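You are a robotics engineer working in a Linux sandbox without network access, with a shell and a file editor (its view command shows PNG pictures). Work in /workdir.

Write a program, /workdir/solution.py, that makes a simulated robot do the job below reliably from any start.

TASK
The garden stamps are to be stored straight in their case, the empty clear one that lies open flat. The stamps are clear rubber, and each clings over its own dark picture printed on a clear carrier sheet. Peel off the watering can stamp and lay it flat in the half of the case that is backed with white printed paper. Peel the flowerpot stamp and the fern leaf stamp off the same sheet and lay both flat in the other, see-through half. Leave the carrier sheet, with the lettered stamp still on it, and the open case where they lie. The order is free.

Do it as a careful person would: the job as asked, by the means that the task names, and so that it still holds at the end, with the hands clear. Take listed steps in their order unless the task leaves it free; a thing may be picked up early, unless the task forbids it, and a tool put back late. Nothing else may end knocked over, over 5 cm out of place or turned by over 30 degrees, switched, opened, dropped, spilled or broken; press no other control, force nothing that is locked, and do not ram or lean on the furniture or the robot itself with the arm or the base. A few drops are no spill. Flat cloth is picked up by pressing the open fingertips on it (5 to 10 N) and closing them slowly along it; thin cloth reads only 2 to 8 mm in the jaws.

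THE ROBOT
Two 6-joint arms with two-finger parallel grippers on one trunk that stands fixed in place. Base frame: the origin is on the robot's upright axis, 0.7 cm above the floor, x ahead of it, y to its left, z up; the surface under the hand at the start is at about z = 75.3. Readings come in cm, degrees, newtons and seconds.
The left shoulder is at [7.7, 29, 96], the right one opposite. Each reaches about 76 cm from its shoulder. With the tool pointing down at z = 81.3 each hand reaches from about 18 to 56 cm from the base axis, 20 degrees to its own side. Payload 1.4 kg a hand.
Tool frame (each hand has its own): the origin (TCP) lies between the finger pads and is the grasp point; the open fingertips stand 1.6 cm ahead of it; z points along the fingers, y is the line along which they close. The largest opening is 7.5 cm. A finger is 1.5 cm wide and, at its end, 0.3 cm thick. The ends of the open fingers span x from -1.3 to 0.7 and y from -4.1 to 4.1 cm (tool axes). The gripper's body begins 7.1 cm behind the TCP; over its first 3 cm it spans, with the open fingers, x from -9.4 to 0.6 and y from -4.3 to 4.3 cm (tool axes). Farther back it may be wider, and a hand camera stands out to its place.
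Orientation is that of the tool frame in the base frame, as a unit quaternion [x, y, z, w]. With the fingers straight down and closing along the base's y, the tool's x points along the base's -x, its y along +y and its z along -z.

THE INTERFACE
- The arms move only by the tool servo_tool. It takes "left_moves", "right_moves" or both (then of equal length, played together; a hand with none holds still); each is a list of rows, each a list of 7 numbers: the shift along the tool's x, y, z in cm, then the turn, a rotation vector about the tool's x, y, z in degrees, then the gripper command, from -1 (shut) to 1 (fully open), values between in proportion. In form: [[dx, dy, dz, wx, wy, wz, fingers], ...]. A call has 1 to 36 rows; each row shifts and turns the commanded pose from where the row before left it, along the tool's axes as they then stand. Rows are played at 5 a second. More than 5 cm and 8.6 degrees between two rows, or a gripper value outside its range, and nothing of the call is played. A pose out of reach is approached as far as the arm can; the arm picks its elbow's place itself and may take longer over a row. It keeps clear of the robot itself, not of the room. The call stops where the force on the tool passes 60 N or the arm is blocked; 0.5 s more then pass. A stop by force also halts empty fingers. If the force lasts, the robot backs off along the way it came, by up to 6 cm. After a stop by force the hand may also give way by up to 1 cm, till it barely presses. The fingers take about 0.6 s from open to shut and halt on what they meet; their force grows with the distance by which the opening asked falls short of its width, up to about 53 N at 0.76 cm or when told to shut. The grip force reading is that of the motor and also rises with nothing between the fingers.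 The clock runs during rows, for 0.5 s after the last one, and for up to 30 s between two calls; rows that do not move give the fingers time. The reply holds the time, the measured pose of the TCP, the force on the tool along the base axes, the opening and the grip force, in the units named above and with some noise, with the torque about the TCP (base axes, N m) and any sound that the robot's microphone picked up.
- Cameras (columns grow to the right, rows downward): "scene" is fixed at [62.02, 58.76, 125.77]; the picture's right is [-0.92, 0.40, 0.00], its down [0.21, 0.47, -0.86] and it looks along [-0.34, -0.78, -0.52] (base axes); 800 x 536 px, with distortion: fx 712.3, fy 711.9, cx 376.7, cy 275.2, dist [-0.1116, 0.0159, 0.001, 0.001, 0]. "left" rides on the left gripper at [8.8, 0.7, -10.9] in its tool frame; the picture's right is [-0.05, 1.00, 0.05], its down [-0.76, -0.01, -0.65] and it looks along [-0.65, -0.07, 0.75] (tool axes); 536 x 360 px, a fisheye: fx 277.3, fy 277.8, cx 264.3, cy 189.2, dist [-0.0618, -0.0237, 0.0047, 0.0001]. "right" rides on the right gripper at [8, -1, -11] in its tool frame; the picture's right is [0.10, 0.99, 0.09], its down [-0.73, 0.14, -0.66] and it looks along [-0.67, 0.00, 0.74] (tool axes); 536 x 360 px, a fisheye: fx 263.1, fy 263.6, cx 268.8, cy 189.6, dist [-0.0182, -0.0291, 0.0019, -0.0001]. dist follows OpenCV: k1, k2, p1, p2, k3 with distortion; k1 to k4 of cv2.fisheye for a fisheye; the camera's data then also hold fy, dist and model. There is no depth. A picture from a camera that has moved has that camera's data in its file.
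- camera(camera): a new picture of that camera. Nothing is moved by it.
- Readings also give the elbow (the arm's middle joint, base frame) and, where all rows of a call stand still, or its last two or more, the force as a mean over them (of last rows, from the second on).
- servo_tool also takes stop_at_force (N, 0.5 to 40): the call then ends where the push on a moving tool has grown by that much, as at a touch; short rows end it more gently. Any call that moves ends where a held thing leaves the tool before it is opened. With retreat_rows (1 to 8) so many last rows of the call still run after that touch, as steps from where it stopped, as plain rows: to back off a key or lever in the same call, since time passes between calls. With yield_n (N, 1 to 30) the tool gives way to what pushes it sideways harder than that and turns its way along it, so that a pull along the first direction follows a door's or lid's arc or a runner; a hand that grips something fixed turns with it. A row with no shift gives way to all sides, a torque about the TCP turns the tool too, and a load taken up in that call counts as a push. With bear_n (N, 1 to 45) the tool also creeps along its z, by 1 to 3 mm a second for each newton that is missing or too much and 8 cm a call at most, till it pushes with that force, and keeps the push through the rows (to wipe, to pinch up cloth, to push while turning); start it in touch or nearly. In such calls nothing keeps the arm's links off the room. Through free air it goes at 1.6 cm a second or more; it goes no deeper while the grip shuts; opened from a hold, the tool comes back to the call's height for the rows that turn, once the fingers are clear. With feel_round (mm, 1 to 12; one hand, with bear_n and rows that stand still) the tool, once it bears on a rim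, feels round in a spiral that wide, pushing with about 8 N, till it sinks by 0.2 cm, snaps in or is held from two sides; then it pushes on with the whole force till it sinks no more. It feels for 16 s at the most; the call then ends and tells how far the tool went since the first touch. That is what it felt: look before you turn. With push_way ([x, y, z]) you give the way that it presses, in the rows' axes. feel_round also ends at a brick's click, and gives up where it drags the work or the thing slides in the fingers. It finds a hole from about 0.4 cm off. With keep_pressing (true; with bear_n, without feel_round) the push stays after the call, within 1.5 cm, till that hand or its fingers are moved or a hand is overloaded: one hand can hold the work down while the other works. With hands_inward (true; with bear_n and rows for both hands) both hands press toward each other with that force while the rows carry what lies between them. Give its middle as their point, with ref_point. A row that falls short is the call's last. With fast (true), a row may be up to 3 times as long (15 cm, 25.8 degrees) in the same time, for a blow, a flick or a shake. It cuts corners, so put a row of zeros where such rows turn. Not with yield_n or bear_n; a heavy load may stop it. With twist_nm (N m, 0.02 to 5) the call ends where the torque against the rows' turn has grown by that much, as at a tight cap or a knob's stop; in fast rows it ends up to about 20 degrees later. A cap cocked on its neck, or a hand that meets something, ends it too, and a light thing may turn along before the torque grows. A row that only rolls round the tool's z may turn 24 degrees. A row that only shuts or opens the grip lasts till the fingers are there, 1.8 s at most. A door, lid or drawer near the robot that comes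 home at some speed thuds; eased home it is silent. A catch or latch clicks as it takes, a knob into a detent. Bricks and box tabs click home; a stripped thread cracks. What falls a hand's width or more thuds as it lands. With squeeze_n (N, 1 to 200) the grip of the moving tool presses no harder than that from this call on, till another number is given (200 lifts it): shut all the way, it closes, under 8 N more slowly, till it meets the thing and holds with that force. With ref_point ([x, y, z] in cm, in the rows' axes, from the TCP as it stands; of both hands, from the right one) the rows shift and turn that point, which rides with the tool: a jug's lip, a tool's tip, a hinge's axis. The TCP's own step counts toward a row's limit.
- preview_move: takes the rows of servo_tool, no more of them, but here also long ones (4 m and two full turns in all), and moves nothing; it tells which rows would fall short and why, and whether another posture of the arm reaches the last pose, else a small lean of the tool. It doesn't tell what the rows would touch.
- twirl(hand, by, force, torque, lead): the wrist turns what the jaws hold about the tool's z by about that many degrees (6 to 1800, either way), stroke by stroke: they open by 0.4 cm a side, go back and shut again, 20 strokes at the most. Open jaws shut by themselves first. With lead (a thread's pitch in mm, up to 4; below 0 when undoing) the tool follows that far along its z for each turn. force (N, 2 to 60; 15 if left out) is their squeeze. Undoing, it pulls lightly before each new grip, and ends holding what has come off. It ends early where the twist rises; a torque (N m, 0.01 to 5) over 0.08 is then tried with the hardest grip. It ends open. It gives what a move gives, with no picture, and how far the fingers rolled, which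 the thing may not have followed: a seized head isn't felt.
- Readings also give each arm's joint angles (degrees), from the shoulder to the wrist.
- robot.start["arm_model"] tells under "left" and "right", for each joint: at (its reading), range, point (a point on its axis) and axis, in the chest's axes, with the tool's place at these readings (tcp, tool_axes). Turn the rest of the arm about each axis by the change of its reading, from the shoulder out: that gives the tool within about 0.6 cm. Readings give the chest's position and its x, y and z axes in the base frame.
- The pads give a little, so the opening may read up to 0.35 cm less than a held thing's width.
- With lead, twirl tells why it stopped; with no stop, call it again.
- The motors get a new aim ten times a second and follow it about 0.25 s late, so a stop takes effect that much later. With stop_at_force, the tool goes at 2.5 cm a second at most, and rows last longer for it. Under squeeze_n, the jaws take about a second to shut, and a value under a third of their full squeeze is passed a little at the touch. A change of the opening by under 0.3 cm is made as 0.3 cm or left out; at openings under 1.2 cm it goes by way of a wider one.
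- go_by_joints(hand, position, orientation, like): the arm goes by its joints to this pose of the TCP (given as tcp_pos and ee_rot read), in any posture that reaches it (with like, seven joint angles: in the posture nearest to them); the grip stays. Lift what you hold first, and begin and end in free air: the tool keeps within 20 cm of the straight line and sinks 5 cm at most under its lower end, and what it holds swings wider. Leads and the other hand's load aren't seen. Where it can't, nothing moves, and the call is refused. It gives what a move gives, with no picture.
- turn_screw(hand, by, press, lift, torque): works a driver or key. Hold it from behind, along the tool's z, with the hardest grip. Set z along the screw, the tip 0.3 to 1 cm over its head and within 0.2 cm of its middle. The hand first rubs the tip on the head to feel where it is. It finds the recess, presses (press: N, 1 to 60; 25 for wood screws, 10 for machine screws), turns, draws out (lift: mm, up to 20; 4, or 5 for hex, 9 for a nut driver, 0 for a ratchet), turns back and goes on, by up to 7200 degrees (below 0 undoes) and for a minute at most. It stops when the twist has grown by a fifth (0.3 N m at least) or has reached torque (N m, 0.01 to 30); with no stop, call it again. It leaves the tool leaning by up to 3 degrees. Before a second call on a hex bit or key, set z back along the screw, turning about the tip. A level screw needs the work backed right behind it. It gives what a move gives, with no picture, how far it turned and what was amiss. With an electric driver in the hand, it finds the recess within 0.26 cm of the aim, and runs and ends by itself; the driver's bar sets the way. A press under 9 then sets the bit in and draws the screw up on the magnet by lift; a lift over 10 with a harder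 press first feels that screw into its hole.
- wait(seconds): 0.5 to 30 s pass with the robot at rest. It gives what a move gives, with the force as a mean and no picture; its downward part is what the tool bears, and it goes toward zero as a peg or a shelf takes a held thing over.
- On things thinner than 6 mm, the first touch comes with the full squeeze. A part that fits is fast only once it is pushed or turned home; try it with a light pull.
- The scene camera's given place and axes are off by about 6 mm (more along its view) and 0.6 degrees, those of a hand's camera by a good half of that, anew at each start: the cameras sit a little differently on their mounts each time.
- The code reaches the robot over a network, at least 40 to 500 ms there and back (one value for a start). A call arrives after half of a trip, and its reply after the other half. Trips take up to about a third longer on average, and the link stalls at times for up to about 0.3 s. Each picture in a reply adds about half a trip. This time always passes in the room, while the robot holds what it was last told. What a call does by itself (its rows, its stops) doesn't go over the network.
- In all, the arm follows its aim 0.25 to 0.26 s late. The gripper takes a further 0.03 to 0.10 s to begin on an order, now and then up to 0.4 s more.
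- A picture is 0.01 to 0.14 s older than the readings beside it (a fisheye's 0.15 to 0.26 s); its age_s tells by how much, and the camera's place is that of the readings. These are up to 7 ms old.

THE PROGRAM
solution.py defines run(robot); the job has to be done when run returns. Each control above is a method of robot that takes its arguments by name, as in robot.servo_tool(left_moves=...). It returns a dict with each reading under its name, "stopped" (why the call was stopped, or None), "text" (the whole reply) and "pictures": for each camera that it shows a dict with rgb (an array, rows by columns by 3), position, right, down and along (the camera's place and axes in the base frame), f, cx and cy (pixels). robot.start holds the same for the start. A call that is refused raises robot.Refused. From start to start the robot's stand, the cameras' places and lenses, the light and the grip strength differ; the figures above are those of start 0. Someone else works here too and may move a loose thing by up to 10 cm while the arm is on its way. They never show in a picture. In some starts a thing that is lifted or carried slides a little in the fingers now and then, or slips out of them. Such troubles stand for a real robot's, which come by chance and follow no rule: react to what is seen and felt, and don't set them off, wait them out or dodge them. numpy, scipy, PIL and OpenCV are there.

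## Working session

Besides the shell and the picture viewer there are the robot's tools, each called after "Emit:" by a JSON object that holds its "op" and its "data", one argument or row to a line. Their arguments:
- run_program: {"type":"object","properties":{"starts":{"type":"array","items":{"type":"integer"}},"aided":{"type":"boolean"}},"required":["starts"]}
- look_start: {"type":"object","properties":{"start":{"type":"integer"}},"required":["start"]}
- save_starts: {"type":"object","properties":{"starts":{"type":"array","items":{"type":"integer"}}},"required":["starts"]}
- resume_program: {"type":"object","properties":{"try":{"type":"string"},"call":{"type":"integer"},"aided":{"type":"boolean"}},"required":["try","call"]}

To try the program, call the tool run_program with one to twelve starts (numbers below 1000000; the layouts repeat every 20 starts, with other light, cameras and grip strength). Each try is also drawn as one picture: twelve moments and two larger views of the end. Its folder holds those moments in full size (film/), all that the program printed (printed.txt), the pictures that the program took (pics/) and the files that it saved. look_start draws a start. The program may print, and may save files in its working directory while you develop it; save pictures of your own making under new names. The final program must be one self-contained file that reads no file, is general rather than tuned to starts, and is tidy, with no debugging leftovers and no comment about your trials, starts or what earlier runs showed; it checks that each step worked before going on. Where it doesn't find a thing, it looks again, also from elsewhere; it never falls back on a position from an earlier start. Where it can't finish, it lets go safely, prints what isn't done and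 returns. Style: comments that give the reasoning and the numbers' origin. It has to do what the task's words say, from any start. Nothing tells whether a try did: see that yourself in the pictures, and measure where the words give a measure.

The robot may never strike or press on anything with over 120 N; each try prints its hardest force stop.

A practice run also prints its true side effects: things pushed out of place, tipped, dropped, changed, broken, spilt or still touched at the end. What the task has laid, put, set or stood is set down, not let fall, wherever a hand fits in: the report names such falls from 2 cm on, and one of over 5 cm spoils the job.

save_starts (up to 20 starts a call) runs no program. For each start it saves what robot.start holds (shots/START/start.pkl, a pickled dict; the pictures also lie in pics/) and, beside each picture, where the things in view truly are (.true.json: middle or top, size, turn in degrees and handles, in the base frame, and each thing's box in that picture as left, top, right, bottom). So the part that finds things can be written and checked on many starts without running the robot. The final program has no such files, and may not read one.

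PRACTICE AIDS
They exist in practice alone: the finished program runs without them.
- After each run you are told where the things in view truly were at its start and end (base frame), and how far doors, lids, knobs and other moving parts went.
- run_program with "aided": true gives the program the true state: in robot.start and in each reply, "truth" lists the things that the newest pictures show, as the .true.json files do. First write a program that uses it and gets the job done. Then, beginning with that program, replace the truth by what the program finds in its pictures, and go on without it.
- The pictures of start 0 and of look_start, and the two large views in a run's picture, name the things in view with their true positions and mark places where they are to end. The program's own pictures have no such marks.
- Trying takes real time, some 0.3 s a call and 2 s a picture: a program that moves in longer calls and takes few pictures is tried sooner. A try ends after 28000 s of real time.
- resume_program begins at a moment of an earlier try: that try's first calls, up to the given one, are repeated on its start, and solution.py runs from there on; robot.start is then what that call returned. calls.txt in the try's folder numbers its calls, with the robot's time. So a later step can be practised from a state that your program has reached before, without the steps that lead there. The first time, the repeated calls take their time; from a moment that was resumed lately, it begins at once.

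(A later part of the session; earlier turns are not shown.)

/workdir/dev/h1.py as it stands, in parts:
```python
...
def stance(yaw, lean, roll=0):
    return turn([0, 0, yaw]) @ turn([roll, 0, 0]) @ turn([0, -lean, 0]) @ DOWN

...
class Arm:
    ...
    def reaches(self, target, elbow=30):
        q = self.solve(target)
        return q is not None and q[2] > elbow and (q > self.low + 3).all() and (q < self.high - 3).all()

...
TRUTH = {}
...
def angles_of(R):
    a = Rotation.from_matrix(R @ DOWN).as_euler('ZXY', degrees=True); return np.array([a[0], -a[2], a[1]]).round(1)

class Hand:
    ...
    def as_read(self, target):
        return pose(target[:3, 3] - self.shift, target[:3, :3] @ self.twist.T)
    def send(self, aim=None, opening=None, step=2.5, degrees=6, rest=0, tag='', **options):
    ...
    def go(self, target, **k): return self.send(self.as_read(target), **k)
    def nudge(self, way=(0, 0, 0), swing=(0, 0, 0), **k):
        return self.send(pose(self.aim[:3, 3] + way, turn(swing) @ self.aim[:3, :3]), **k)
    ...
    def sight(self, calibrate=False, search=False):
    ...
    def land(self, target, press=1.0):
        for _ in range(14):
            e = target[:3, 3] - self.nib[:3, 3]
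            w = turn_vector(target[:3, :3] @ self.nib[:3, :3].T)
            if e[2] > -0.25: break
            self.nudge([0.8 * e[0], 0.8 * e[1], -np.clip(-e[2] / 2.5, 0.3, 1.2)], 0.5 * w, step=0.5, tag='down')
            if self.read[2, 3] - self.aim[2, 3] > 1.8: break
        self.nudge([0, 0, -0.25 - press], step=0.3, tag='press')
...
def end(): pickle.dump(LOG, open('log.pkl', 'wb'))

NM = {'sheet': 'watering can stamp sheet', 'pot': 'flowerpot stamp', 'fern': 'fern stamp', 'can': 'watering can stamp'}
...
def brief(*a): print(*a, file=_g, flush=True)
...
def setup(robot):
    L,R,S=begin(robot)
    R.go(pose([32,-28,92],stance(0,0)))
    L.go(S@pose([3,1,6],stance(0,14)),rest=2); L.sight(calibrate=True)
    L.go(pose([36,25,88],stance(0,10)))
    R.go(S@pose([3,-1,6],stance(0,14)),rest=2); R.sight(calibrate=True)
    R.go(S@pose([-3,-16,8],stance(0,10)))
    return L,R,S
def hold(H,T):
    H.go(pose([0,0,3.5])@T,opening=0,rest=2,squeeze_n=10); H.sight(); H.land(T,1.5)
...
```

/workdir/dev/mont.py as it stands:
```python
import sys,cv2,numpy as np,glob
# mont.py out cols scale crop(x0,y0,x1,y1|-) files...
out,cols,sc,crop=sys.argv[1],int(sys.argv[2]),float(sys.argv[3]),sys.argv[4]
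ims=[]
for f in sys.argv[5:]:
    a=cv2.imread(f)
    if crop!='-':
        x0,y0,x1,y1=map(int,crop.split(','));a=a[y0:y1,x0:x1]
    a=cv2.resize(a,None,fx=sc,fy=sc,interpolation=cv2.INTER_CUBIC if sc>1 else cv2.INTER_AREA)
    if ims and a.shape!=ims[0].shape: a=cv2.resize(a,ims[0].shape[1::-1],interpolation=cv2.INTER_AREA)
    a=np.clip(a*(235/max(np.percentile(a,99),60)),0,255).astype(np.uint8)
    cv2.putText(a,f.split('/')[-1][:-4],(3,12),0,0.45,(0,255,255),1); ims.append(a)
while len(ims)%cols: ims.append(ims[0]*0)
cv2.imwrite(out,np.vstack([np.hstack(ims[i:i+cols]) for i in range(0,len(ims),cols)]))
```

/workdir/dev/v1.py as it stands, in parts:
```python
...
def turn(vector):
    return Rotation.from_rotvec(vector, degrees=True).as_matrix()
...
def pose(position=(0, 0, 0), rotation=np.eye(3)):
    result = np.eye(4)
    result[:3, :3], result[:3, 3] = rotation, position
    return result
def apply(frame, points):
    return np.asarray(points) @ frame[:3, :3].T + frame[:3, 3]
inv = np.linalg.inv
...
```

```bash
cd /workdir && for s in 8 2; do grep -v "carry\|open\|leave" runs/009_start$s/brief.txt | awk '/sheet/{printf "%s\n",$0; next}{printf "%s%s",$0,(/ tw /?"":"\n")}' | sed 's/   sheet//'; done; grep -h "SEE\|calib" runs/009_start2/say.txt
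```

```text
== pot 10
15 close z0.03 a-0,10,0 e1.4 F4 w3.0,42 st(-2.2,-5.8) y0 t0 0.0-0.3 sh0.0 
16 tw z0.03 a0,10,0 e1.4 F4 w3.0,42 st(-2.2,-5.8) y0 t0 0.0-0.3 sh0.0  [44.5, 1.2, 75.7] 1.0 [0.08, 0.08, -0.43]
17 tw z0.03 a1,10,1 e1.4 F5 w3.0,42 st(-2.2,-5.8) y0 t0 0.0-0.3 sh0.0  [44.5, 1.2, 75.7] 1.0 [-0.05, 0.14, -0.75]
18 tw z0.05 a3,10,1 e1.4 F5 w3.0,43 st(-2.2,-5.8) y0 t0 0.0-0.3 sh0.0  [44.5, 1.2, 75.7] 1.0 [-0.15, 0.17, -1.01]
19 tw z-0.01 a11,10,-0 e1.4 F4 w2.24,3 st(-2.4,-6.2) y8 t5 0.0-1.3 sh0.0  [44.5, 1.2, 75.7] 1.0 [-0.09, 0.05, -0.03]
21  z0.38 a11,8,-1 e-0.8 F-2 w2.24,2 st(-2.9,-6.5) y8 t6 0.2-1.5 sh0.0 
22 lift z2.16 a11,8,-1 e-1.0 F-2 w2.24,2 st(-2.9,-6.5) y8 t6 2.0-3.3 sh0.0 
30 land z0.18 a-1,8,-0 e1.1 F2 w2.24,2 st(-19.2,-8.5) y-4 t7 0.1-1.4 sh0.0 
== fern 10
45 close z0.29 a0,11,1 e0.0 F-1 w4.76,4 st(2.0,-4.4) y0 t0 0.0-0.3 sh0.0 STOP
47  z1.57 a0,10,-0 e-1.2 F-3 w4.69,0 st(2.0,-4.4) y0 t0 0.0-0.3 sh0.0 
48 lift z3.50 a0,10,-0 e-1.3 F-2 w4.69,0 st(2.0,-4.4) y0 t0 0.0-0.3 sh0.0 
56 land z0.11 a-1,10,-0 e1.0 F8 w4.68,0 st(2.0,-4.4) y0 t0 0.0-0.3 sh0.0 
== can 10
71 close z0.05 a0,10,0 e1.5 F5 w3.35,46 st(-0.3,5.0) y0 t0 0.0-0.3 sh0.0 
72 tw z0.04 a-0,10,0 e1.5 F4 w3.37,47 st(-0.3,5.0) y0 t0 0.0-0.3 sh0.0  [44.5, 1.2, 75.7] 1.0 [-0.17, -0.04, 0.35]
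73 tw z0.04 a-2,10,-0 e1.5 F6 w3.39,48 st(-0.3,5.0) y0 t0 0.0-0.3 sh0.0  [44.5, 1.2, 75.7] 1.0 [0.02, 0.11, 0.69]
74 tw z0.04 a-3,10,-0 e1.5 F5 w3.42,50 st(-0.3,5.0) y0 t0 0.0-0.3 sh0.0  [44.5, 1.2, 75.7] 1.0 [0.06, 0.08, 0.89]
75 tw z0.03 a-6,10,-0 e1.5 F5 w3.47,52 st(-0.3,5.0) y0 t0 0.0-0.3 sh0.0  [44.5, 1.2, 75.7] 0.0 [0.09, 0.08, 0.99]
76 tw z0.04 a-8,10,-0 e1.5 F4 w3.49,53 st(-0.4,5.1) y0 t0 0.0-0.3 sh0.0  [44.6, 1.3, 75.7] -2.0 [-0.02, 0.1, 1.08]
77 tw z0.03 a-10,10,-0 e1.5 F6 w3.56,53 st(-0.3,5.0) y0 t0 0.0-0.3 sh0.0  [44.6, 1.4, 75.7] -2.0 [-0.02, 0.15, 1.16]
79  z1.24 a-17,11,0 e0.0 F0 w2.49,0 st(-0.3,5.0) y0 t0 0.0-0.3 sh0.0 STOP
80 lift z2.30 a-17,10,1 e-0.9 F-3 w2.49,0 st(-0.3,5.0) y0 t0 0.0-0.3 sh0.0 
88 land z0.16 a-1,11,-0 e1.1 F2 w2.49,0 st(-0.3,5.0) y0 t0 0.0-0.3 sh0.0 
== pot 34
13 close z0.11 a0,34,0 e0.5 F1 w2.94,57 st(-2.3,-5.7) y0 t0 0.0-0.3 sh0.0 
14 tw z0.10 a0,34,0 e0.5 F1 w2.94,58 st(-2.2,-5.7) y0 t0 0.0-0.3 sh0.0  [62.8, 3.3, 76.0] 5.0 [0.02, 0.14, -0.45]
15 tw z0.06 a3,36,0 e0.5 F2 w2.94,58 st(-2.1,-5.8) y1 t0 0.0-0.3 sh0.0  [62.8, 3.5, 76.0] 7.0 [0.07, 0.03, -0.41]
16 tw z0.07 a5,35,0 e0.5 F1 w2.94,58 st(-2.2,-5.7) y0 t0 0.0-0.3 sh0.0  [62.8, 3.2, 76.0] 8.0 [0.07, -0.14, -0.59]
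17 tw z0.06 a7,35,0 e0.5 F1 w2.97,58 st(-2.3,-5.8) y0 t0 0.0-0.3 sh0.0  [63.1, 2.7, 76.0] 9.0 [-0.01, 0.01, -0.72]
18 tw z0.02 a9,36,0 e0.4 F-0 w2.97,58 st(-2.2,-5.8) y0 t0 0.0-0.3 sh0.0  [63.2, 2.4, 76.0] 9.0 [0.1, -0.01, -0.88]
19 tw z0.71 a17,36,0 e0.0 F-0 w2.27,0 st(-2.2,-5.8) y0 t0 0.0-0.3 sh0.0 STOP [63.3, 2.3, 76.0] 9.0 [0.05, -0.07, -0.03]
21  z1.43 a17,34,-0 e-1.8 F-2 w2.27,0 st(-2.2,-5.8) y0 t0 0.0-0.3 sh0.0 
22 lift z3.51 a17,34,-0 e-1.7 F-2 w2.27,0 st(-2.2,-5.8) y0 t0 0.0-0.3 sh0.0 
30 land z0.02 a-5,35,0 e0.7 F3 w2.27,0 st(-2.2,-5.8) y0 t0 0.0-0.3 sh0.0 
== fern 44
45 close z0.13 a0,46,1 e1.5 F3 w4.78,0 st(2.0,-4.4) y0 t0 0.0-0.3 sh0.0 
47  z0.37 a0,45,1 e-0.7 F-2 w4.78,0 st(2.0,-4.4) y0 t0 0.0-0.3 sh0.0 
48 lift z1.28 a-0,42,-0 e-1.8 F-4 w4.75,0 st(2.0,-4.4) y0 t0 0.0-0.3 sh0.0 
56 land z-0.09 a-5,46,1 e0.6 F5 w4.75,0 st(2.0,-4.4) y0 t0 0.0-0.3 sh0.0 
== can 28
69 close z0.14 a-0,28,0 e0.8 F1 w3.32,48 st(-0.3,5.0) y0 t0 0.0-0.3 sh0.0 
70 tw z0.10 a-1,28,0 e0.8 F2 w3.32,48 st(-0.2,5.0) y0 t0 0.0-0.3 sh0.0  [63.1, 2.3, 76.0] 9.0 [-0.11, -0.04, 0.33]
71 tw z0.12 a-4,29,0 e0.8 F2 w3.32,48 st(-0.3,5.1) y0 t0 0.0-0.3 sh0.0  [63.2, 2.1, 76.0] 6.0 [0.0, 0.04, 0.45]
72 tw z0.16 a-6,30,0 e0.9 F-1 w3.32,48 st(-0.3,5.0) y0 t0 0.0-0.3 sh0.0  [63.2, 2.1, 76.0] 4.0 [-0.04, 0.02, 0.47]
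73 tw z0.48 a-10,30,1 e1.2 F2 w2.57,3 st(-0.2,5.6) y0 t9 0.0-1.6 sh0.0  [63.3, 1.9, 76.0] 5.0 [0.15, 0.03, 0.09]
75  z0.90 a-12,27,1 e0.0 F-0 w2.51,0 st(-0.7,5.7) y-3 t0 0.0-0.3 sh0.0 STOP
76 lift z2.46 a-12,27,1 e-0.4 F-2 w2.51,0 st(-0.7,5.7) y-3 t0 0.0-0.3 sh0.0 
84 land z0.05 a-5,27,0 e1.1 F4 w2.51,0 st(-0.7,5.7) y-3 t0 0.0-0.3 sh0.0 
calib [-0.02  0.61  0.23] 0.213
  3 l SEE 0.95 [2.58 8.51 6.66][ 0.3 38.2  0.9] change [-0.28 -0.19  0.09] [1.38 0.09 0.45]
calib [0.46 0.51 0.55] 0.117
  6 r SEE 0.91 [ 2.57 -9.5   6.38][ 2.7 45.6  0.2] change [-0.11 -0.47 -0.03] [-0.25 -0.12  2.76]
  8 r SEE 0.85 [-2.11 -5.77  4.  ][ 0.3 33.6  0.1] change [ 0.12  0.   -0.06] [-0.2   0.83  0.1 ]
 37 r SEE 0.72 [ 0.76 -2.81  3.1 ][-5.  44.1 -0.3] change [-0.88  1.25 -0.07] [-0.23  0.   -4.76]
 64 l SEE 0.93 [-0.44  6.53  3.97][-4.4 28.1 -0.7] change [ 0.4   1.5  -0.11] [-0.12 -0.08 -4.38]
```

```bash
cd /workdir && cut -c1-95 runs/007_start8/brief.txt | head -60; grep -n "" runs/005_start8/say.txt | sed -n '/close/,$p' | cut -c1-210 | head -24; ls runs/009_start8/pics/*.png | xargs -n1 basename | tr '\n' ' '
```

```text
== pot straight lean 10 sq 8
26 close z-0.16 a-0,11,-0 e1.3 F5 w3.02,11 st(-2.2,-5.9) y0 t0 0.0-0.3 sh0.0 
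27  z-0.00 a-0,11,-0 e-0.0 F0 w3.02,11 st(-2.2,-5.9) y0 t0 0.0-0.3 sh0.0 
28  z0.01 a-0,11,-0 e-0.5 F-2 w3.02,11 st(-2.2,-5.9) y0 t0 0.0-0.3 sh0.0 
29  z0.05 a-0,10,-0 e-1.0 F-4 w3.02,11 st(-2.2,-5.9) y0 t0 0.0-0.3 sh0.0 
30  z0.09 a-0,10,-0 e-1.4 F-5 w3.02,11 st(-2.3,-5.8) y0 t0 0.0-0.4 sh0.0 
31  z1.10 a-0,9,-1 e0.0 F1 w2.23,0 st(-2.2,-5.9) y0 t0 0.0-0.3 sh0.0 STOP
== pot roll lean 10 sq 20
43 close z-0.23 a0,10,0 e1.3 F6 w3.02,16 st(-2.2,-5.8) y0 t0 0.0-0.3 sh0.0 
44  z-0.08 a0,10,0 e-0.1 F-0 w3.02,16 st(-2.2,-5.9) y0 t0 0.0-0.3 sh0.0 
45  z-0.03 a-0,10,0 e-0.3 F-2 w3.02,16 st(-2.2,-5.9) y0 t0 0.0-0.3 sh0.0 
46  z0.04 a-0,10,2 e-0.4 F-1 w3.02,16 st(-2.2,-5.9) y0 t0 0.0-0.4 sh0.0 
47  z0.17 a-0,9,5 e0.0 F1 w2.21,4 st(-2.2,-5.9) y0 t0 0.0-0.3 sh0.0 STOP
== pot straight lean 0 sq 20
59 close z-0.20 a0,0,0 e1.4 F5 w3.02,16 st(-2.2,-5.9) y0 t0 0.0-0.3 sh0.0 
60  z-0.06 a0,0,0 e0.1 F0 w3.02,16 st(-2.2,-5.9) y0 t0 0.0-0.3 sh0.0 
61  z-0.03 a0,0,0 e-0.4 F-1 w3.02,15 st(-2.2,-5.9) y0 t0 0.0-0.3 sh0.0 
62  z0.02 a0,-0,0 e-0.8 F-2 w3.02,16 st(-2.2,-5.9) y0 t0 0.0-0.3 sh0.0 
63  z0.09 a1,0,-0 e-1.3 F-6 w3.02,16 st(-2.2,-5.9) y0 t0 0.0-0.4 sh0.0 
64  z0.16 a1,0,-1 e-1.7 F-5 w3.02,16 st(-2.2,-5.9) y0 t0 0.0-0.4 sh0.0 
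65  z0.95 a0,-1,-1 e0.0 F0 w2.11,0 st(-2.2,-5.8) y0 t0 0.0-0.3 sh0.0 STOP
== fern straight lean 10 sq 20
76 close z-0.04 a0,11,1 e1.3 F3 w4.72,0 st(2.2,-4.0) y1 t1 0.1-1.6 sh0.0 
77  z0.11 a0,11,1 e-0.1 F-0 w4.73,1 st(2.1,-4.1) y1 t1 0.1-1.6 sh0.0 
78  z0.13 a0,10,0 e-0.5 F-3 w4.73,1 st(2.0,-4.2) y1 t1 0.1-1.6 sh0.0 
79  z0.25 a0,9,-1 e-0.9 F-3 w4.73,0 st(1.2,-4.5) y1 t2 0.2-1.8 sh0.0 
81 lift z2.28 a0,9,-1 e-0.9 F-3 w4.73,1 st(1.0,-4.6) y1 t2 2.2-3.8 sh0.0 
83 carry z2.74 a-0,8,-0 e-0.3 F-2 w4.73,1 st(-13.8,-8.0) y0 t3 2.8-4.4 sh0.0 
90 land z-0.11 a-1,9,0 e1.2 F7 w4.7,0 st(-13.8,-7.8) y-1 t2 0.1-1.7 sh0.0 
92 open z-0.09 a-1,9,-0 e1.2 F7 w6.59,0 st(-13.9,-7.5) y-1 t0 0.1-0.3 sh0.0 
94 leave z3.57 a-1,8,-0 e-0.4 F-2 w6.62,0 st(-13.9,-7.6) y-1 t0 0.1-0.3 sh0.0 
16: 15 r close [-2.54 -5.76 -0.05][-0.4  4.6  0.4] e[0.1  0.19 1.25] F[2.5, 1.0, 4.8] g3.02,10.8  
17: 16 r SEE 0.89 [-2.56 -5.84 -0.04][-0.4  4.5  0.5] change [-0.01 -0.02 -0.05] [ 0.14  0.14 -0.06]
18:        sheet [44.5, 1.1, 75.7] y1.0 t0 [75.7, 75.7]; pot [42.4, -4.8, 75.9] y1.0 t0 [75.7, 76.0];
19: 17 r up [-2.56 -5.77  0.01][-0.3  4.5  0.5] e[0.09 0.21 0.66] F[3.2, 2.0, 1.2] g3.02,10.7  
20:        sheet [44.5, 1.1, 75.7] y1.0 t0 [75.7, 75.7]; pot [42.4, -4.8, 75.9] y1.0 t0 [75.7, 76.0];
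21: 19 r up [-2.56 -5.84  0.05][-0.4  4.4  0.5] e[0.09 0.14 0.  ] F[2.7, 2.3, 0.4] g3.02,10.4  
22:        sheet [44.5, 1.1, 75.7] y1.0 t0 [75.7, 75.7]; pot [42.4, -4.8, 75.9] y1.0 t0 [75.7, 76.0];
23: 21 r up [-2.63 -5.86  0.12][-0.4  4.3  0.4] e[ 0.03  0.12 -0.62] F[0.2, 0.5, -3.5] g3.02,11.0  
24:        sheet [44.5, 1.1, 75.7] y1.0 t0 [75.7, 75.7]; pot [42.4, -4.8, 75.9] y1.0 t0 [75.7, 76.0];
25: 23 r up [-2.76 -5.94  0.29][-0.3  4.1  0.1] e[-0.1   0.04 -1.15] F[-2.1, -1.5, -4.4] g3.02,10.4  
26:        sheet [44.4, 1.0, 75.8] y1.0 t0 [75.8, 75.9]; pot [42.3, -4.8, 76.0] y1.0 t0 [75.9, 76.2];
27: 25 r up [-2.85 -6.01  0.71][-0.4  3.8 -0.1] e[-0.2  -0.04 -1.44] F[1.8, 0.7, -4.8] g3.02,11.0  
28:        sheet [44.3, 0.9, 76.2] y1.0 t1 [76.1, 76.3]; pot [42.2, -4.9, 76.4] y1.0 t1 [76.2, 76.5];
29: 27 r up [-2.85 -6.03  1.41][-0.2  3.7 -0.3] e[-0.19 -0.05 -1.44] F[3.5, 1.3, -4.8] g3.02,10.9  
30:        sheet [44.3, 0.9, 76.8] y1.0 t2 [76.7, 77.0]; pot [42.2, -4.9, 77.1] y1.0 t2 [76.9, 77.3];
31: 29 r up [-3.03 -6.19  2.08][-0.4  3.4 -0.5] e[-0.37 -0.22 -1.47] F[-2.9, -2.3, -2.6] g3.02,11.0  
32:        sheet [44.2, 0.9, 75.7] y1.0 t0 [75.7, 75.7]; pot [41.7, -5.2, 78.3] y1.0 t4 [77.8, 78.8];
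000_left.png 000_right.png 000_scene.png 003_left.png 008_right.png 010_right.png 025_right.png 028_right.png 038_right.png 041_right.png 043_right.png 046_right.png 057_right.png 060_right.png 070_right.png 073_right.png 075_right.png 079_left.png 097_left.png 100_left.png 110_left.png 112_left.png 114_left.png 
```

```bash
cd /workdir && python3 dev/mont.py dev/m.png 3 3.2 190,110,350,240 runs/008_start8/pics/{024,073,076,090}_right.png runs/008_start8/pics/{106,125,128,139,141}_left.png
```

```text
(no output)
```

View /workdir/dev/m.png

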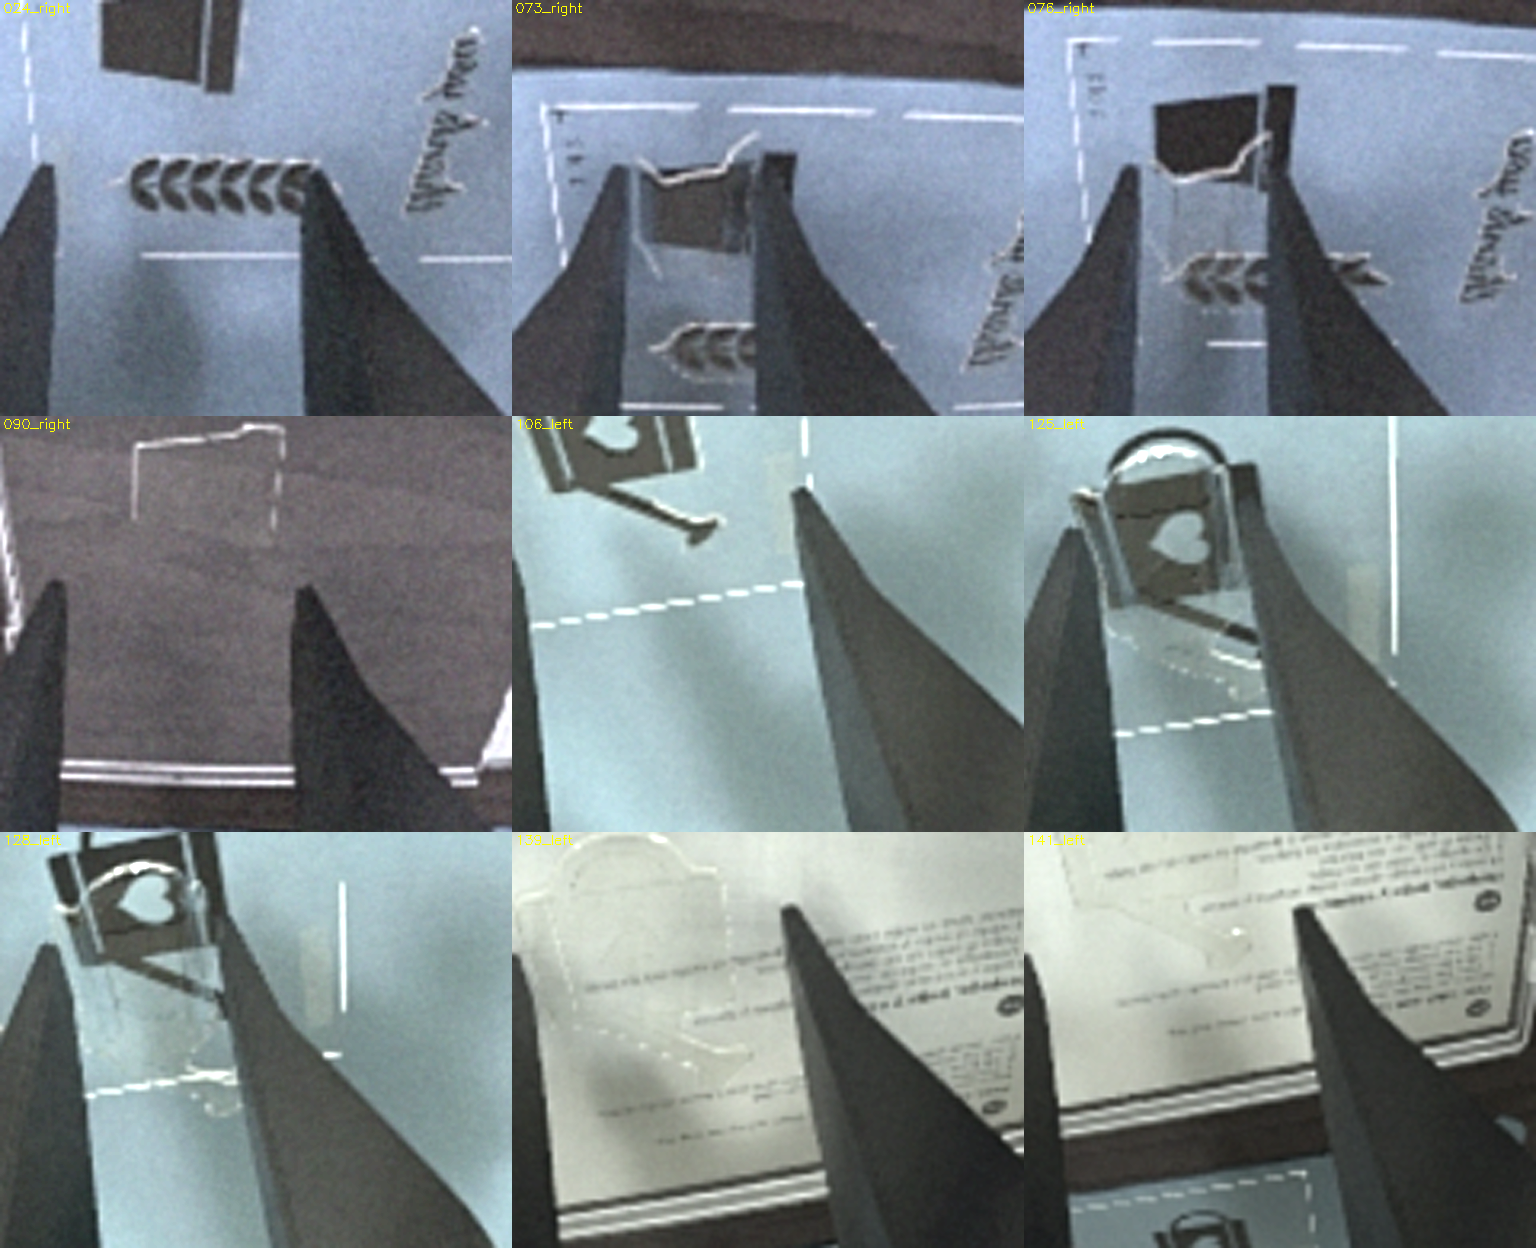

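```bash
cd /workdir
cat > dev/e1.py <<'E'
def best_lean(H,p,yaw=0,lo=10):
    for lean in range(lo,52,2):
        if all(H.arm.reaches(H.as_read(H.sheet@pose([*p,z],stance(yaw,lean))),26) for z in (-1.5,3.5)): return lean
def line(H,name):
    rel = inv(H.sheet) @ H.nib; t = TRUTH[NM[name]]; sh = TRUTH[NM['sheet']]; r = H.reply; s = H.side; z0 = H.sheet[2, 3]
    c = turn([0, 0, -sh['yaw']]) @ (np.array(t['centre']) - sh['centre']); a = angles_of(rel[:3, :3]); e=H.read[:3,3]-H.aim[:3,3]; d=np.array(sh['centre'])-H.sheet[:3,3]
    f=lambda v,p:','.join(f'{x:.{p}f}' for x in v)
    return f"z{rel[2,3]:.2f} a{f(a,0)} e{f(e,1)} F{f(r[s+'_force'],0)} M{f(r[s+'_moment'],1)} w{H.width},{r[s+'_grip_force']:.0f} st{f(c[:2],1)} t{t['tilt']} top{t['foot_top_z'][1]-z0:.1f} sh{f(d[:2],1)}"+(' STOP' if r['stopped'] else '')
def resheet():
    t = TRUTH['watering can stamp sheet']; Hand.sheet = pose(t['centre'], turn([0, 0, t['yaw']]))
def tri(H,O,name,x,y,lean,w,sq,press,steps,label,gap=1.4,hp=4):
    resheet(); brief('==',name,label,'lean',lean,'sq',sq)
    T=H.sheet@pose([x,y,0],stance(0,lean))
    if O: O.nudge([0,0,min(0,O.read[2,3]-O.aim[2,3]-hp)],step=.4)
    H.go(pose([0,0,3])@T,opening=min(7.5,w+gap),rest=2); H.sight()
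    H.land(T,press)
    H.send(opening=min(w,w+gap)-.8,rest=6,squeeze_n=sq); out=[line(H,name)]
    for way,sw in steps:
        if H.width<min(w,w+gap)-.5: break
        H.nudge(way,sw,step=.15,degrees=1); out.append(line(H,name))
    for l in out[-2:]: brief(len(out),l)
    ok=TRUTH[NM[name]]['foot_top_z'][1]-H.sheet[2,3]>.7
    if ok:
        H.nudge([0,0,4],step=.4); ok=TRUTH[NM[name]]['foot_top_z'][0]-H.sheet[2,3]>.5; brief('LIFTED' if ok else 'lost',line(H,name))
        H.go(pose(apply(H.sheet,[-18+x,1.3*y,1.5]),stance(0,10)))
        H.send(opening=7.5,rest=3); H.nudge([0,0,3]); return True
    H.send(opening=min(7.5,w+1.4),rest=2); H.go(pose([0,0,3])@T)
E
cat dev/v1.py dev/h1.py dev/e1.py > solution.py; cat >> solution.py <<'E'
def run(robot):
    L,R,S=setup(robot)
    Z=(0,0,0); k=0 if S[0,3]<45 and S[1,3]>0.5 and S[1,3]<1.5 else 1
    T=S@pose([-3.2,2.3,0],stance(0,15,-25)); hold(L,T)
    def A(sg): return [(10,200,.5,[((-.5,0,0),Z)]*8,'dragx'),(10,200,.5,[((0,-.5*sg,0),Z)]*8,'dragy'),(2,200,1.5,[(Z,(0,-2,0))]*8,'pitch'),(10,200,2,[(Z,(2*sg,0,0))]*6,'roll')]
    def seq(H,O,name,x,y,w,order):
        for i in order:
            a=A(1 if H is R else -1)[i]
            if tri(H,O,name,x,y,a[0],w,*a[1:]): break
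    seq(R,L,'pot',-2.6,-5.8,3.0,[[0,1,2,3],[2,3,1,0]][k])
    seq(R,L,'fern',1.8,-4.4,5.6,[[3,2,0,1],[2,3,1,0]][k])
    L.go(pose([0,0,4])@T,step=1); L.go(S@pose([-3,16,8],stance(0,10)),opening=5,squeeze_n=200)
    resheet(); hold(R,Hand.sheet@pose([-2.3,-2.5,0],stance(0,15,25)))
    seq(L,R,'can',-1.3,5,3.3,[[1,0,2,3],[3,2,0,1]][k])
    end()
E
```

```text
(no output)
```

Emit:
{"op": "run_program", "data": {
  "starts": [8,5],
  "aided": true
}}

```text
start 8: the program ran to its end; ended at 212 s after 130 calls; force stops 0; side effects: sheet garden is still touched; picture: runs/010_start8/film.png
truly, at the start (base frame, cm): watering can stamp middle [44.1, 6.1, 75.8], turned 1.0 degrees; garden stamp case cover tray top [26.4, 7.8, 75.8], turned -89.0 degrees; flowerpot stamp middle [42.4, -4.7, 75.8], turned 1.0 degrees; garden stamp case base tray top [26.6, -7.1, 75.8], turned -89.0 degrees; fern stamp middle [46.6, -3.3, 75.8], turned 1.0 degrees; garden stamp case lid middle [26.4, 8.4, 75.7], turned to 90.0 degrees (shut 0.0, open 90.0); garden stamp case sleeve middle [26.4, 7.9, 75.5], turned to -0.0 degrees (shut 0.0, open 5.0); garden stamp case middle [26.6, -7.3, 75.8], turned -89.0 degrees; garden stamp case spine middle [26.5, 0.4, 75.6], turned to 90.0 degrees (shut 0.0, open 90.0); thank-you stamp middle [44.5, 1.7, 75.8], turned 1.0 degrees; watering can stamp sheet middle [44.5, 1.1, 75.7], turned 1.0 degrees; tea stamp case spine middle [62.6, -24.7, 76.8], turned to -0.0 degrees (shut 0.0, open 90.0); tea stamp case sleeve middle [62.7, -31.4, 77.5], turned to -0.0 degrees (shut 0.0, open 5.0); tea stamp case lid middle [62.7, -31.8, 77.3], turned to -0.0 degrees (shut 0.0, open 90.0); cardstock sheet middle [49.1, 26.2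, 75.5], its own corners [[40.3, 32.9, 75.5], [39.8, 20.2, 75.5], [57.9, 19.5, 75.5], [58.4, 32.1, 75.5]], 100% lying open; tea stamp case middle [62.7, -31.5, 76.4], turned -89.0 degrees
truly, at the end (base frame, cm): watering can stamp middle [46.6, 6.9, 75.9], turned 0.0 degrees; garden stamp case cover tray top [26.4, 7.8, 75.8], turned -89.0 degrees; flowerpot stamp middle [25.0, -7.3, 76.0], turned -1.0 degrees; garden stamp case base tray top [26.6, -7.1, 75.8], turned -89.0 degrees; fern stamp middle [31.0, -6.7, 75.9], turned 2.0 degrees; watering can stamp sheet middle [46.9, 1.9, 75.7], turned 0.0 degrees; thank-you stamp middle [46.9, 2.5, 75.9], turned 0.0 degrees; garden stamp case lid middle [26.4, 8.4, 75.7], turned to 90.0 degrees (shut 0.0, open 90.0); garden stamp case sleeve middle [26.4, 7.9, 75.5], turned to -0.0 degrees (shut 0.0, open 5.0); garden stamp case spine middle [26.5, 0.4, 75.6], turned to 90.0 degrees (shut 0.0, open 90.0); garden stamp case middle [26.6, -7.3, 75.8], turned -89.0 degrees; desk mat middle [64.2, 2.0, 75.6], turned -90.0 degrees; moth stamp middle [69.5, -4.4, 75.8], turned -92.0 degrees; cardstock sheet middle [49.1, 26.2, 75.5], its own corners [[40.3, 32.9, 75.5], [39.8, 20.2, 75.5], [57.9, 19.5, 75.5], [58.4, 32.1, 75.5]], 100% lying open; tea stamp case spine middle [62.6, -24.9, 76.8], turned to -0.0 degrees (shut 0.0, open 90.0); best-wishes stamp middle [74.2, -4.5, 75.8], turned -92.0 degrees
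truly, parts that move: garden stamp case lid turns from 0 (shut) to 90 (open) degrees: 90 at the start, 90 to 90 on the way, 90 at the end; garden stamp case sleeve turns from 0 (shut) to 5 (open) degrees: -0 at the start, -0 to -0 on the way, -0 at the end; garden stamp case spine turns from 0 (shut) to 90 (open) degrees: 90 at the start, 90 to 90 on the way, 90 at the end; tea stamp case spine turns from 0 (shut) to 90 (open) degrees: -0 at the start, -0 to -0 on the way, -0 at the end; tea stamp case sleeve turns from 0 (shut) to 5 (open) degrees: -0 at the start, -0 to -0 on the way, -0 at the end; tea stamp case lid turns from 0 (shut) to 90 (open) degrees: -0 at the start, -0 to -0 on the way, -0 at the end; butterfly stamp case spine turns from 0 (shut) to 90 (open) degrees: 0 at the start, 0 to 0 on the way, 0 at the end; snowflake stamp case spine turns from 0 (shut) to 90 (open) degrees: 0 at the start, 0 to 0 on the way, 0 at the end

start 5: the program ran to its end; ended at 197 s after 132 calls; force stops 0; side effects: sheet garden is still touched; picture: runs/010_start5/film.png
truly, at the start (base frame, cm): watering can stamp middle [44.5, 0.4, 76.2], turned -5.0 degrees; garden stamp case cover tray top [27.0, 3.9, 76.1], turned -95.0 degrees; flowerpot stamp middle [41.6, -10.2, 76.2], turned -5.0 degrees; garden stamp case base tray top [25.6, -10.9, 76.1], turned -95.0 degrees; fern stamp middle [45.9, -9.2, 76.2], turned -5.0 degrees; garden stamp case middle [25.6, -11.0, 76.2], turned -95.0 degrees; watering can stamp sheet middle [44.3, -4.6, 76.0], turned -5.0 degrees; thank-you stamp middle [44.3, -4.0, 76.2], turned -5.0 degrees; garden stamp case spine middle [26.3, -3.4, 75.9], turned to 90.0 degrees (shut 0.0, open 90.0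); garden stamp case sleeve middle [27.0, 4.1, 75.9], turned to -0.0 degrees (shut 0.0, open 5.0); garden stamp case lid middle [27.1, 4.5, 76.1], turned to 90.0 degrees (shut 0.0, open 90.0); tea stamp case spine middle [59.6, -32.2, 77.2], turned to -0.0 degrees (shut 0.0, open 90.0); desk mat middle [61.5, -6.2, 75.9], turned -95.0 degrees; cardstock sheet middle [53.5, 35.2, 75.9], its own corners [[44.9, 42.1, 75.9], [44.1, 29.4, 75.9], [62.2, 28.3, 75.9], [62.9, 41.0, 75.9]], 100% lying open; tea stamp case sleeve middle [59.0, -38.8, 77.9], turned to -0.0 degrees (shut 0.0, open 5.0); tea stamp case lid middle [58.9, -39.3, 77.7], turned to -0.0 degrees (shut 0.0, open 90.0)
truly, at the end (base frame, cm): watering can stamp middle [48.3, 2.3, 76.2], turned -5.0 degrees; garden stamp case cover tray top [27.0, 3.9, 76.1], turned -95.0 degrees; flowerpot stamp middle [24.4, -11.9, 76.4], turned 1.0 degrees; garden stamp case base tray top [25.6, -10.9, 76.1], turned -95.0 degrees; fern stamp middle [30.9, -11.5, 76.3], turned 0.0 degrees; watering can stamp sheet middle [48.1, -2.7, 76.1], turned -5.0 degrees; thank-you stamp middle [48.2, -2.1, 76.2], turned -5.0 degrees; cardstock sheet middle [51.5, 20.3, 75.9], its own corners [[42.9, 27.3, 75.9], [42.0, 14.6, 75.9], [60.1, 13.4, 75.9], [60.9, 26.0, 75.9]], 100% lying open; garden stamp case spine middle [26.3, -3.4, 75.9], turned to 90.0 degrees (shut 0.0, open 90.0); desk mat middle [65.3, -4.3, 75.9], turned -95.0 degrees; garden stamp case middle [25.6, -11.0, 76.2], turned -95.0 degrees; garden stamp case sleeve middle [27.0, 4.1, 75.9], turned to -0.0 degrees (shut 0.0, open 5.0); garden stamp case lid middle [27.1, 4.5, 76.1], turned to 90.0 degrees (shut 0.0, open 90.0); moth stamp middle [70.0, -11.1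, 76.2], turned -97.0 degrees; best-wishes stamp middle [74.6, -11.7, 76.2], turned -97.0 degrees; daisy stamp sheet middle [74.8, -11.7, 76.0], turned -97.0 degrees
truly, parts that move: garden stamp case spine turns from 0 (shut) to 90 (open) degrees: 90 at the start, 90 to 90 on the way, 90 at the end; garden stamp case sleeve turns from 0 (shut) to 5 (open) degrees: -0 at the start, -0 to -0 on the way, -0 at the end; garden stamp case lid turns from 0 (shut) to 90 (open) degrees: 90 at the start, 90 to 90 on the way, 90 at the end; tea stamp case spine turns from 0 (shut) to 90 (open) degrees: -0 at the start, -0 to -0 on the way, -0 at the end; tea stamp case sleeve turns from 0 (shut) to 5 (open) degrees: -0 at the start, -0 to -0 on the way, -0 at the end; tea stamp case lid turns from 0 (shut) to 90 (open) degrees: -0 at the start, -0 to -0 on the way, -0 at the end; butterfly stamp case spine turns from 0 (shut) to 90 (open) degrees: 0 at the start, 0 to 0 on the way, 0 at the end; snowflake stamp case spine turns from 0 (shut) to 90 (open) degrees: 0 at the start, 0 to 0 on the way, 0 at the end
```

```bash
cd /workdir && cat runs/010_start8/brief.txt runs/010_start5/brief.txt
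```

```text
== pot dragx lean 10 sq 200
4 z-0.09 a-0,11,0 e1.1,-0.0,1.2 F5,1,5 M0.1,0.2,0.1 w3.01,43 st-2.2,-5.8 t0 top0.3 sh0.2,-0.4
4 z-0.06 a-0,12,0 e1.6,0.2,1.2 F4,1,4 M0.1,0.1,0.1 w2.25,3 st-2.2,-5.6 t6 top1.3 sh0.2,-0.4
LIFTED z1.92 a0,9,-2 e-0.3,-0.4,-0.8 F-0,-0,-3 M0.0,-0.1,0.0 w2.25,3 st-4.2,-6.0 t9 top3.2 sh0.2,-0.4
== fern roll lean 10 sq 200
3 z-0.06 a0,10,1 e0.1,0.0,2.5 F4,4,9 M-0.7,0.4,-0.1 w5.45,52 st2.0,-4.3 t0 top0.3 sh0.2,-0.2
3 z0.41 a1,9,4 e0.0,0.0,0.0 F0,0,1 M-0.0,0.1,0.1 w4.77,0 st2.1,-4.0 t0 top0.3 sh0.2,-0.2 STOP
== fern pitch lean 2 sq 200
1 z-0.16 a-0,2,-0 e0.5,0.1,1.5 F-4,-2,5 M-0.1,0.1,-0.0 w4.8,1 st2.0,-4.5 t1 top1.5 sh0.5,-0.8
LIFTED z1.12 a-0,1,-1 e-0.1,-0.2,-1.2 F0,-1,-1 M0.0,-0.0,-0.0 w4.79,0 st1.5,-4.9 t2 top2.6 sh0.5,-0.8
== can dragy lean 10 sq 200
7 z0.13 a1,10,-3 e0.6,-2.2,1.1 F2,-5,5 M0.0,-0.1,0.4 w3.32,46 st-0.3,5.0 t0 top0.3 sh0.7,1.1
7 z0.34 a0,10,-3 e0.0,0.0,0.0 F-1,-0,0 M-0.0,0.1,0.0 w2.45,0 st-0.2,5.0 t0 top0.3 sh0.7,1.1 STOP
== can dragx lean 10 sq 200
9 z0.07 a0,16,-1 e3.7,-0.0,1.5 F10,-2,3 M0.1,0.2,-0.2 w3.35,52 st-0.3,5.0 t0 top0.4 sh0.6,1.0
9 z0.04 a0,16,-1 e4.2,0.0,1.5 F8,0,3 M0.1,0.1,-0.2 w3.35,53 st-0.3,5.0 t0 top0.4 sh0.6,1.0
== can pitch lean 2 sq 200
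9 z-0.01 a0,15,-0 e0.6,0.3,2.2 F3,-1,9 M0.2,0.2,0.1 w3.39,46 st-0.3,5.0 t0 top0.6 sh0.2,0.2
9 z0.01 a0,18,-0 e0.6,0.3,2.2 F2,-1,9 M0.2,0.1,0.1 w3.39,46 st-0.3,5.0 t0 top0.7 sh0.2,0.2
lost z0.47 a0,17,1 e0.0,0.0,0.0 F-1,0,0 M0.0,0.0,-0.0 w2.53,0 st-0.3,5.0 t0 top0.3 sh0.2,0.2 STOP
== pot pitch lean 2 sq 200
4 z-0.07 a0,5,1 e0.4,0.1,2.0 F4,0,8 M0.0,0.1,-0.0 w3.01,43 st-2.2,-5.8 t0 top0.4 sh0.6,-0.5
4 z0.07 a0,6,-0 e0.0,0.0,0.0 F1,-0,1 M-0.0,0.1,0.0 w2.24,2 st-2.3,-6.4 t7 top1.4 sh0.6,-0.5 STOP
LIFTED z3.21 a0,5,-0 e-0.2,-0.2,-0.9 F-3,-2,-1 M0.0,-0.1,-0.0 w2.24,2 st-2.5,-6.5 t7 top4.5 sh0.6,-0.5
== fern pitch lean 2 sq 200
4 z0.00 a0,5,1 e0.3,0.4,2.3 F6,3,8 M-0.3,0.2,0.1 w5.47,39 st2.1,-4.4 t1 top0.4 sh1.8,-1.1
4 z0.18 a0,5,0 e0.0,0.0,0.0 F1,2,0 M0.0,0.0,-0.0 w4.7,0 st1.9,-4.8 t1 top1.6 sh1.8,-1.1 STOP
LIFTED z3.04 a0,4,-0 e-0.2,-0.1,-1.1 F2,0,-3 M0.0,-0.0,0.0 w4.7,0 st1.6,-4.9 t1 top4.4 sh1.8,-1.1
== can roll lean 10 sq 200
4 z0.20 a1,10,-3 e-0.5,0.4,1.4 F8,-5,7 M0.4,0.1,0.3 w3.36,46 st-0.2,5.0 t0 top0.3 sh0.1,1.4
4 z0.46 a1,10,-5 e0.0,0.0,0.0 F1,-0,0 M0.0,0.0,0.0 w2.46,0 st-0.2,5.0 t0 top0.3 sh0.1,1.4 STOP
== can pitch lean 2 sq 200
9 z-0.13 a0,15,0 e0.3,-0.9,1.4 F6,-4,5 M0.2,0.2,0.1 w3.39,43 st-0.2,5.0 t0 top0.5 sh0.2,2.1
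9 z-0.15 a0,17,-0 e0.3,-0.9,1.4 F4,-2,5 M0.2,0.2,0.1 w3.39,43 st-0.2,5.0 t0 top0.5 sh0.2,2.1
== can dragx lean 10 sq 200
9 z0.02 a1,16,-1 e3.9,-0.8,1.2 F9,-1,3 M0.2,0.1,-0.2 w3.36,45 st-0.2,5.0 t0 top0.4 sh0.0,0.0
9 z0.00 a1,16,-1 e4.3,-0.8,1.2 F9,-2,3 M0.2,0.1,-0.2 w3.36,45 st-0.2,5.0 t0 top0.4 sh0.0,0.0
== can dragy lean 10 sq 200
6 z0.19 a0,11,-3 e0.8,-2.5,1.4 F5,-6,4 M0.0,-0.1,0.3 w3.36,42 st-0.2,5.0 t0 top0.4 sh0.0,0.1
6 z0.46 a0,10,-4 e0.0,0.0,0.0 F-0,-1,0 M-0.1,0.1,-0.0 w2.34,0 st-0.2,5.0 t0 top0.3 sh0.0,0.0 STOP
```

```bash
cd /workdir && sed -i 's/    for l in out\[-2:\]: brief(len(out),l)/    H.view()\n    for l in out[-2:]: brief(len(out),l)/; s/-H.sheet\[2,3\]>.7$/-H.sheet[2,3]>1/' dev/e1.py && cat dev/v1.py dev/h1.py dev/e1.py > solution.py; cat >> solution.py <<'E'
def run(robot):
    L,R,S=setup(robot)
    Z=(0,0,0); k=0 if S[0,3]<45 and S[1,3]>0.5 and S[1,3]<1.5 else 1
    lean=[2,30][k]; P=[(Z,(0,-2,0))]*5+[(Z,(0,2,0))]*10
    R.go(pose([32,-28,92],stance(0,0)))
    for x in [(-.5,-2.3,.1,-1.7),(-.2,-1,-2,.3)][k]:
        if tri(L,None,'can',x,5,lean,3.3,200,1.2,P,f'pitch x{x}'): break
    L.go(pose([36,25,88],stance(0,10)))
    for x in [(-2.7,-3.4,-1.8),(-2.2,-3.2,-1.4)][k]:
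        if tri(R,None,'pot',x,-5.8,lean,3.0,200,1.2,P,f'pitch x{x}'): break
    for x in [(1.5,1.5),(2,2)][k]:
        if tri(R,None,'fern',x,-4.4,lean,5.6,200,1.2,P,f'pitch x{x}'): break
    end()
E
```

```text
(no output)
```

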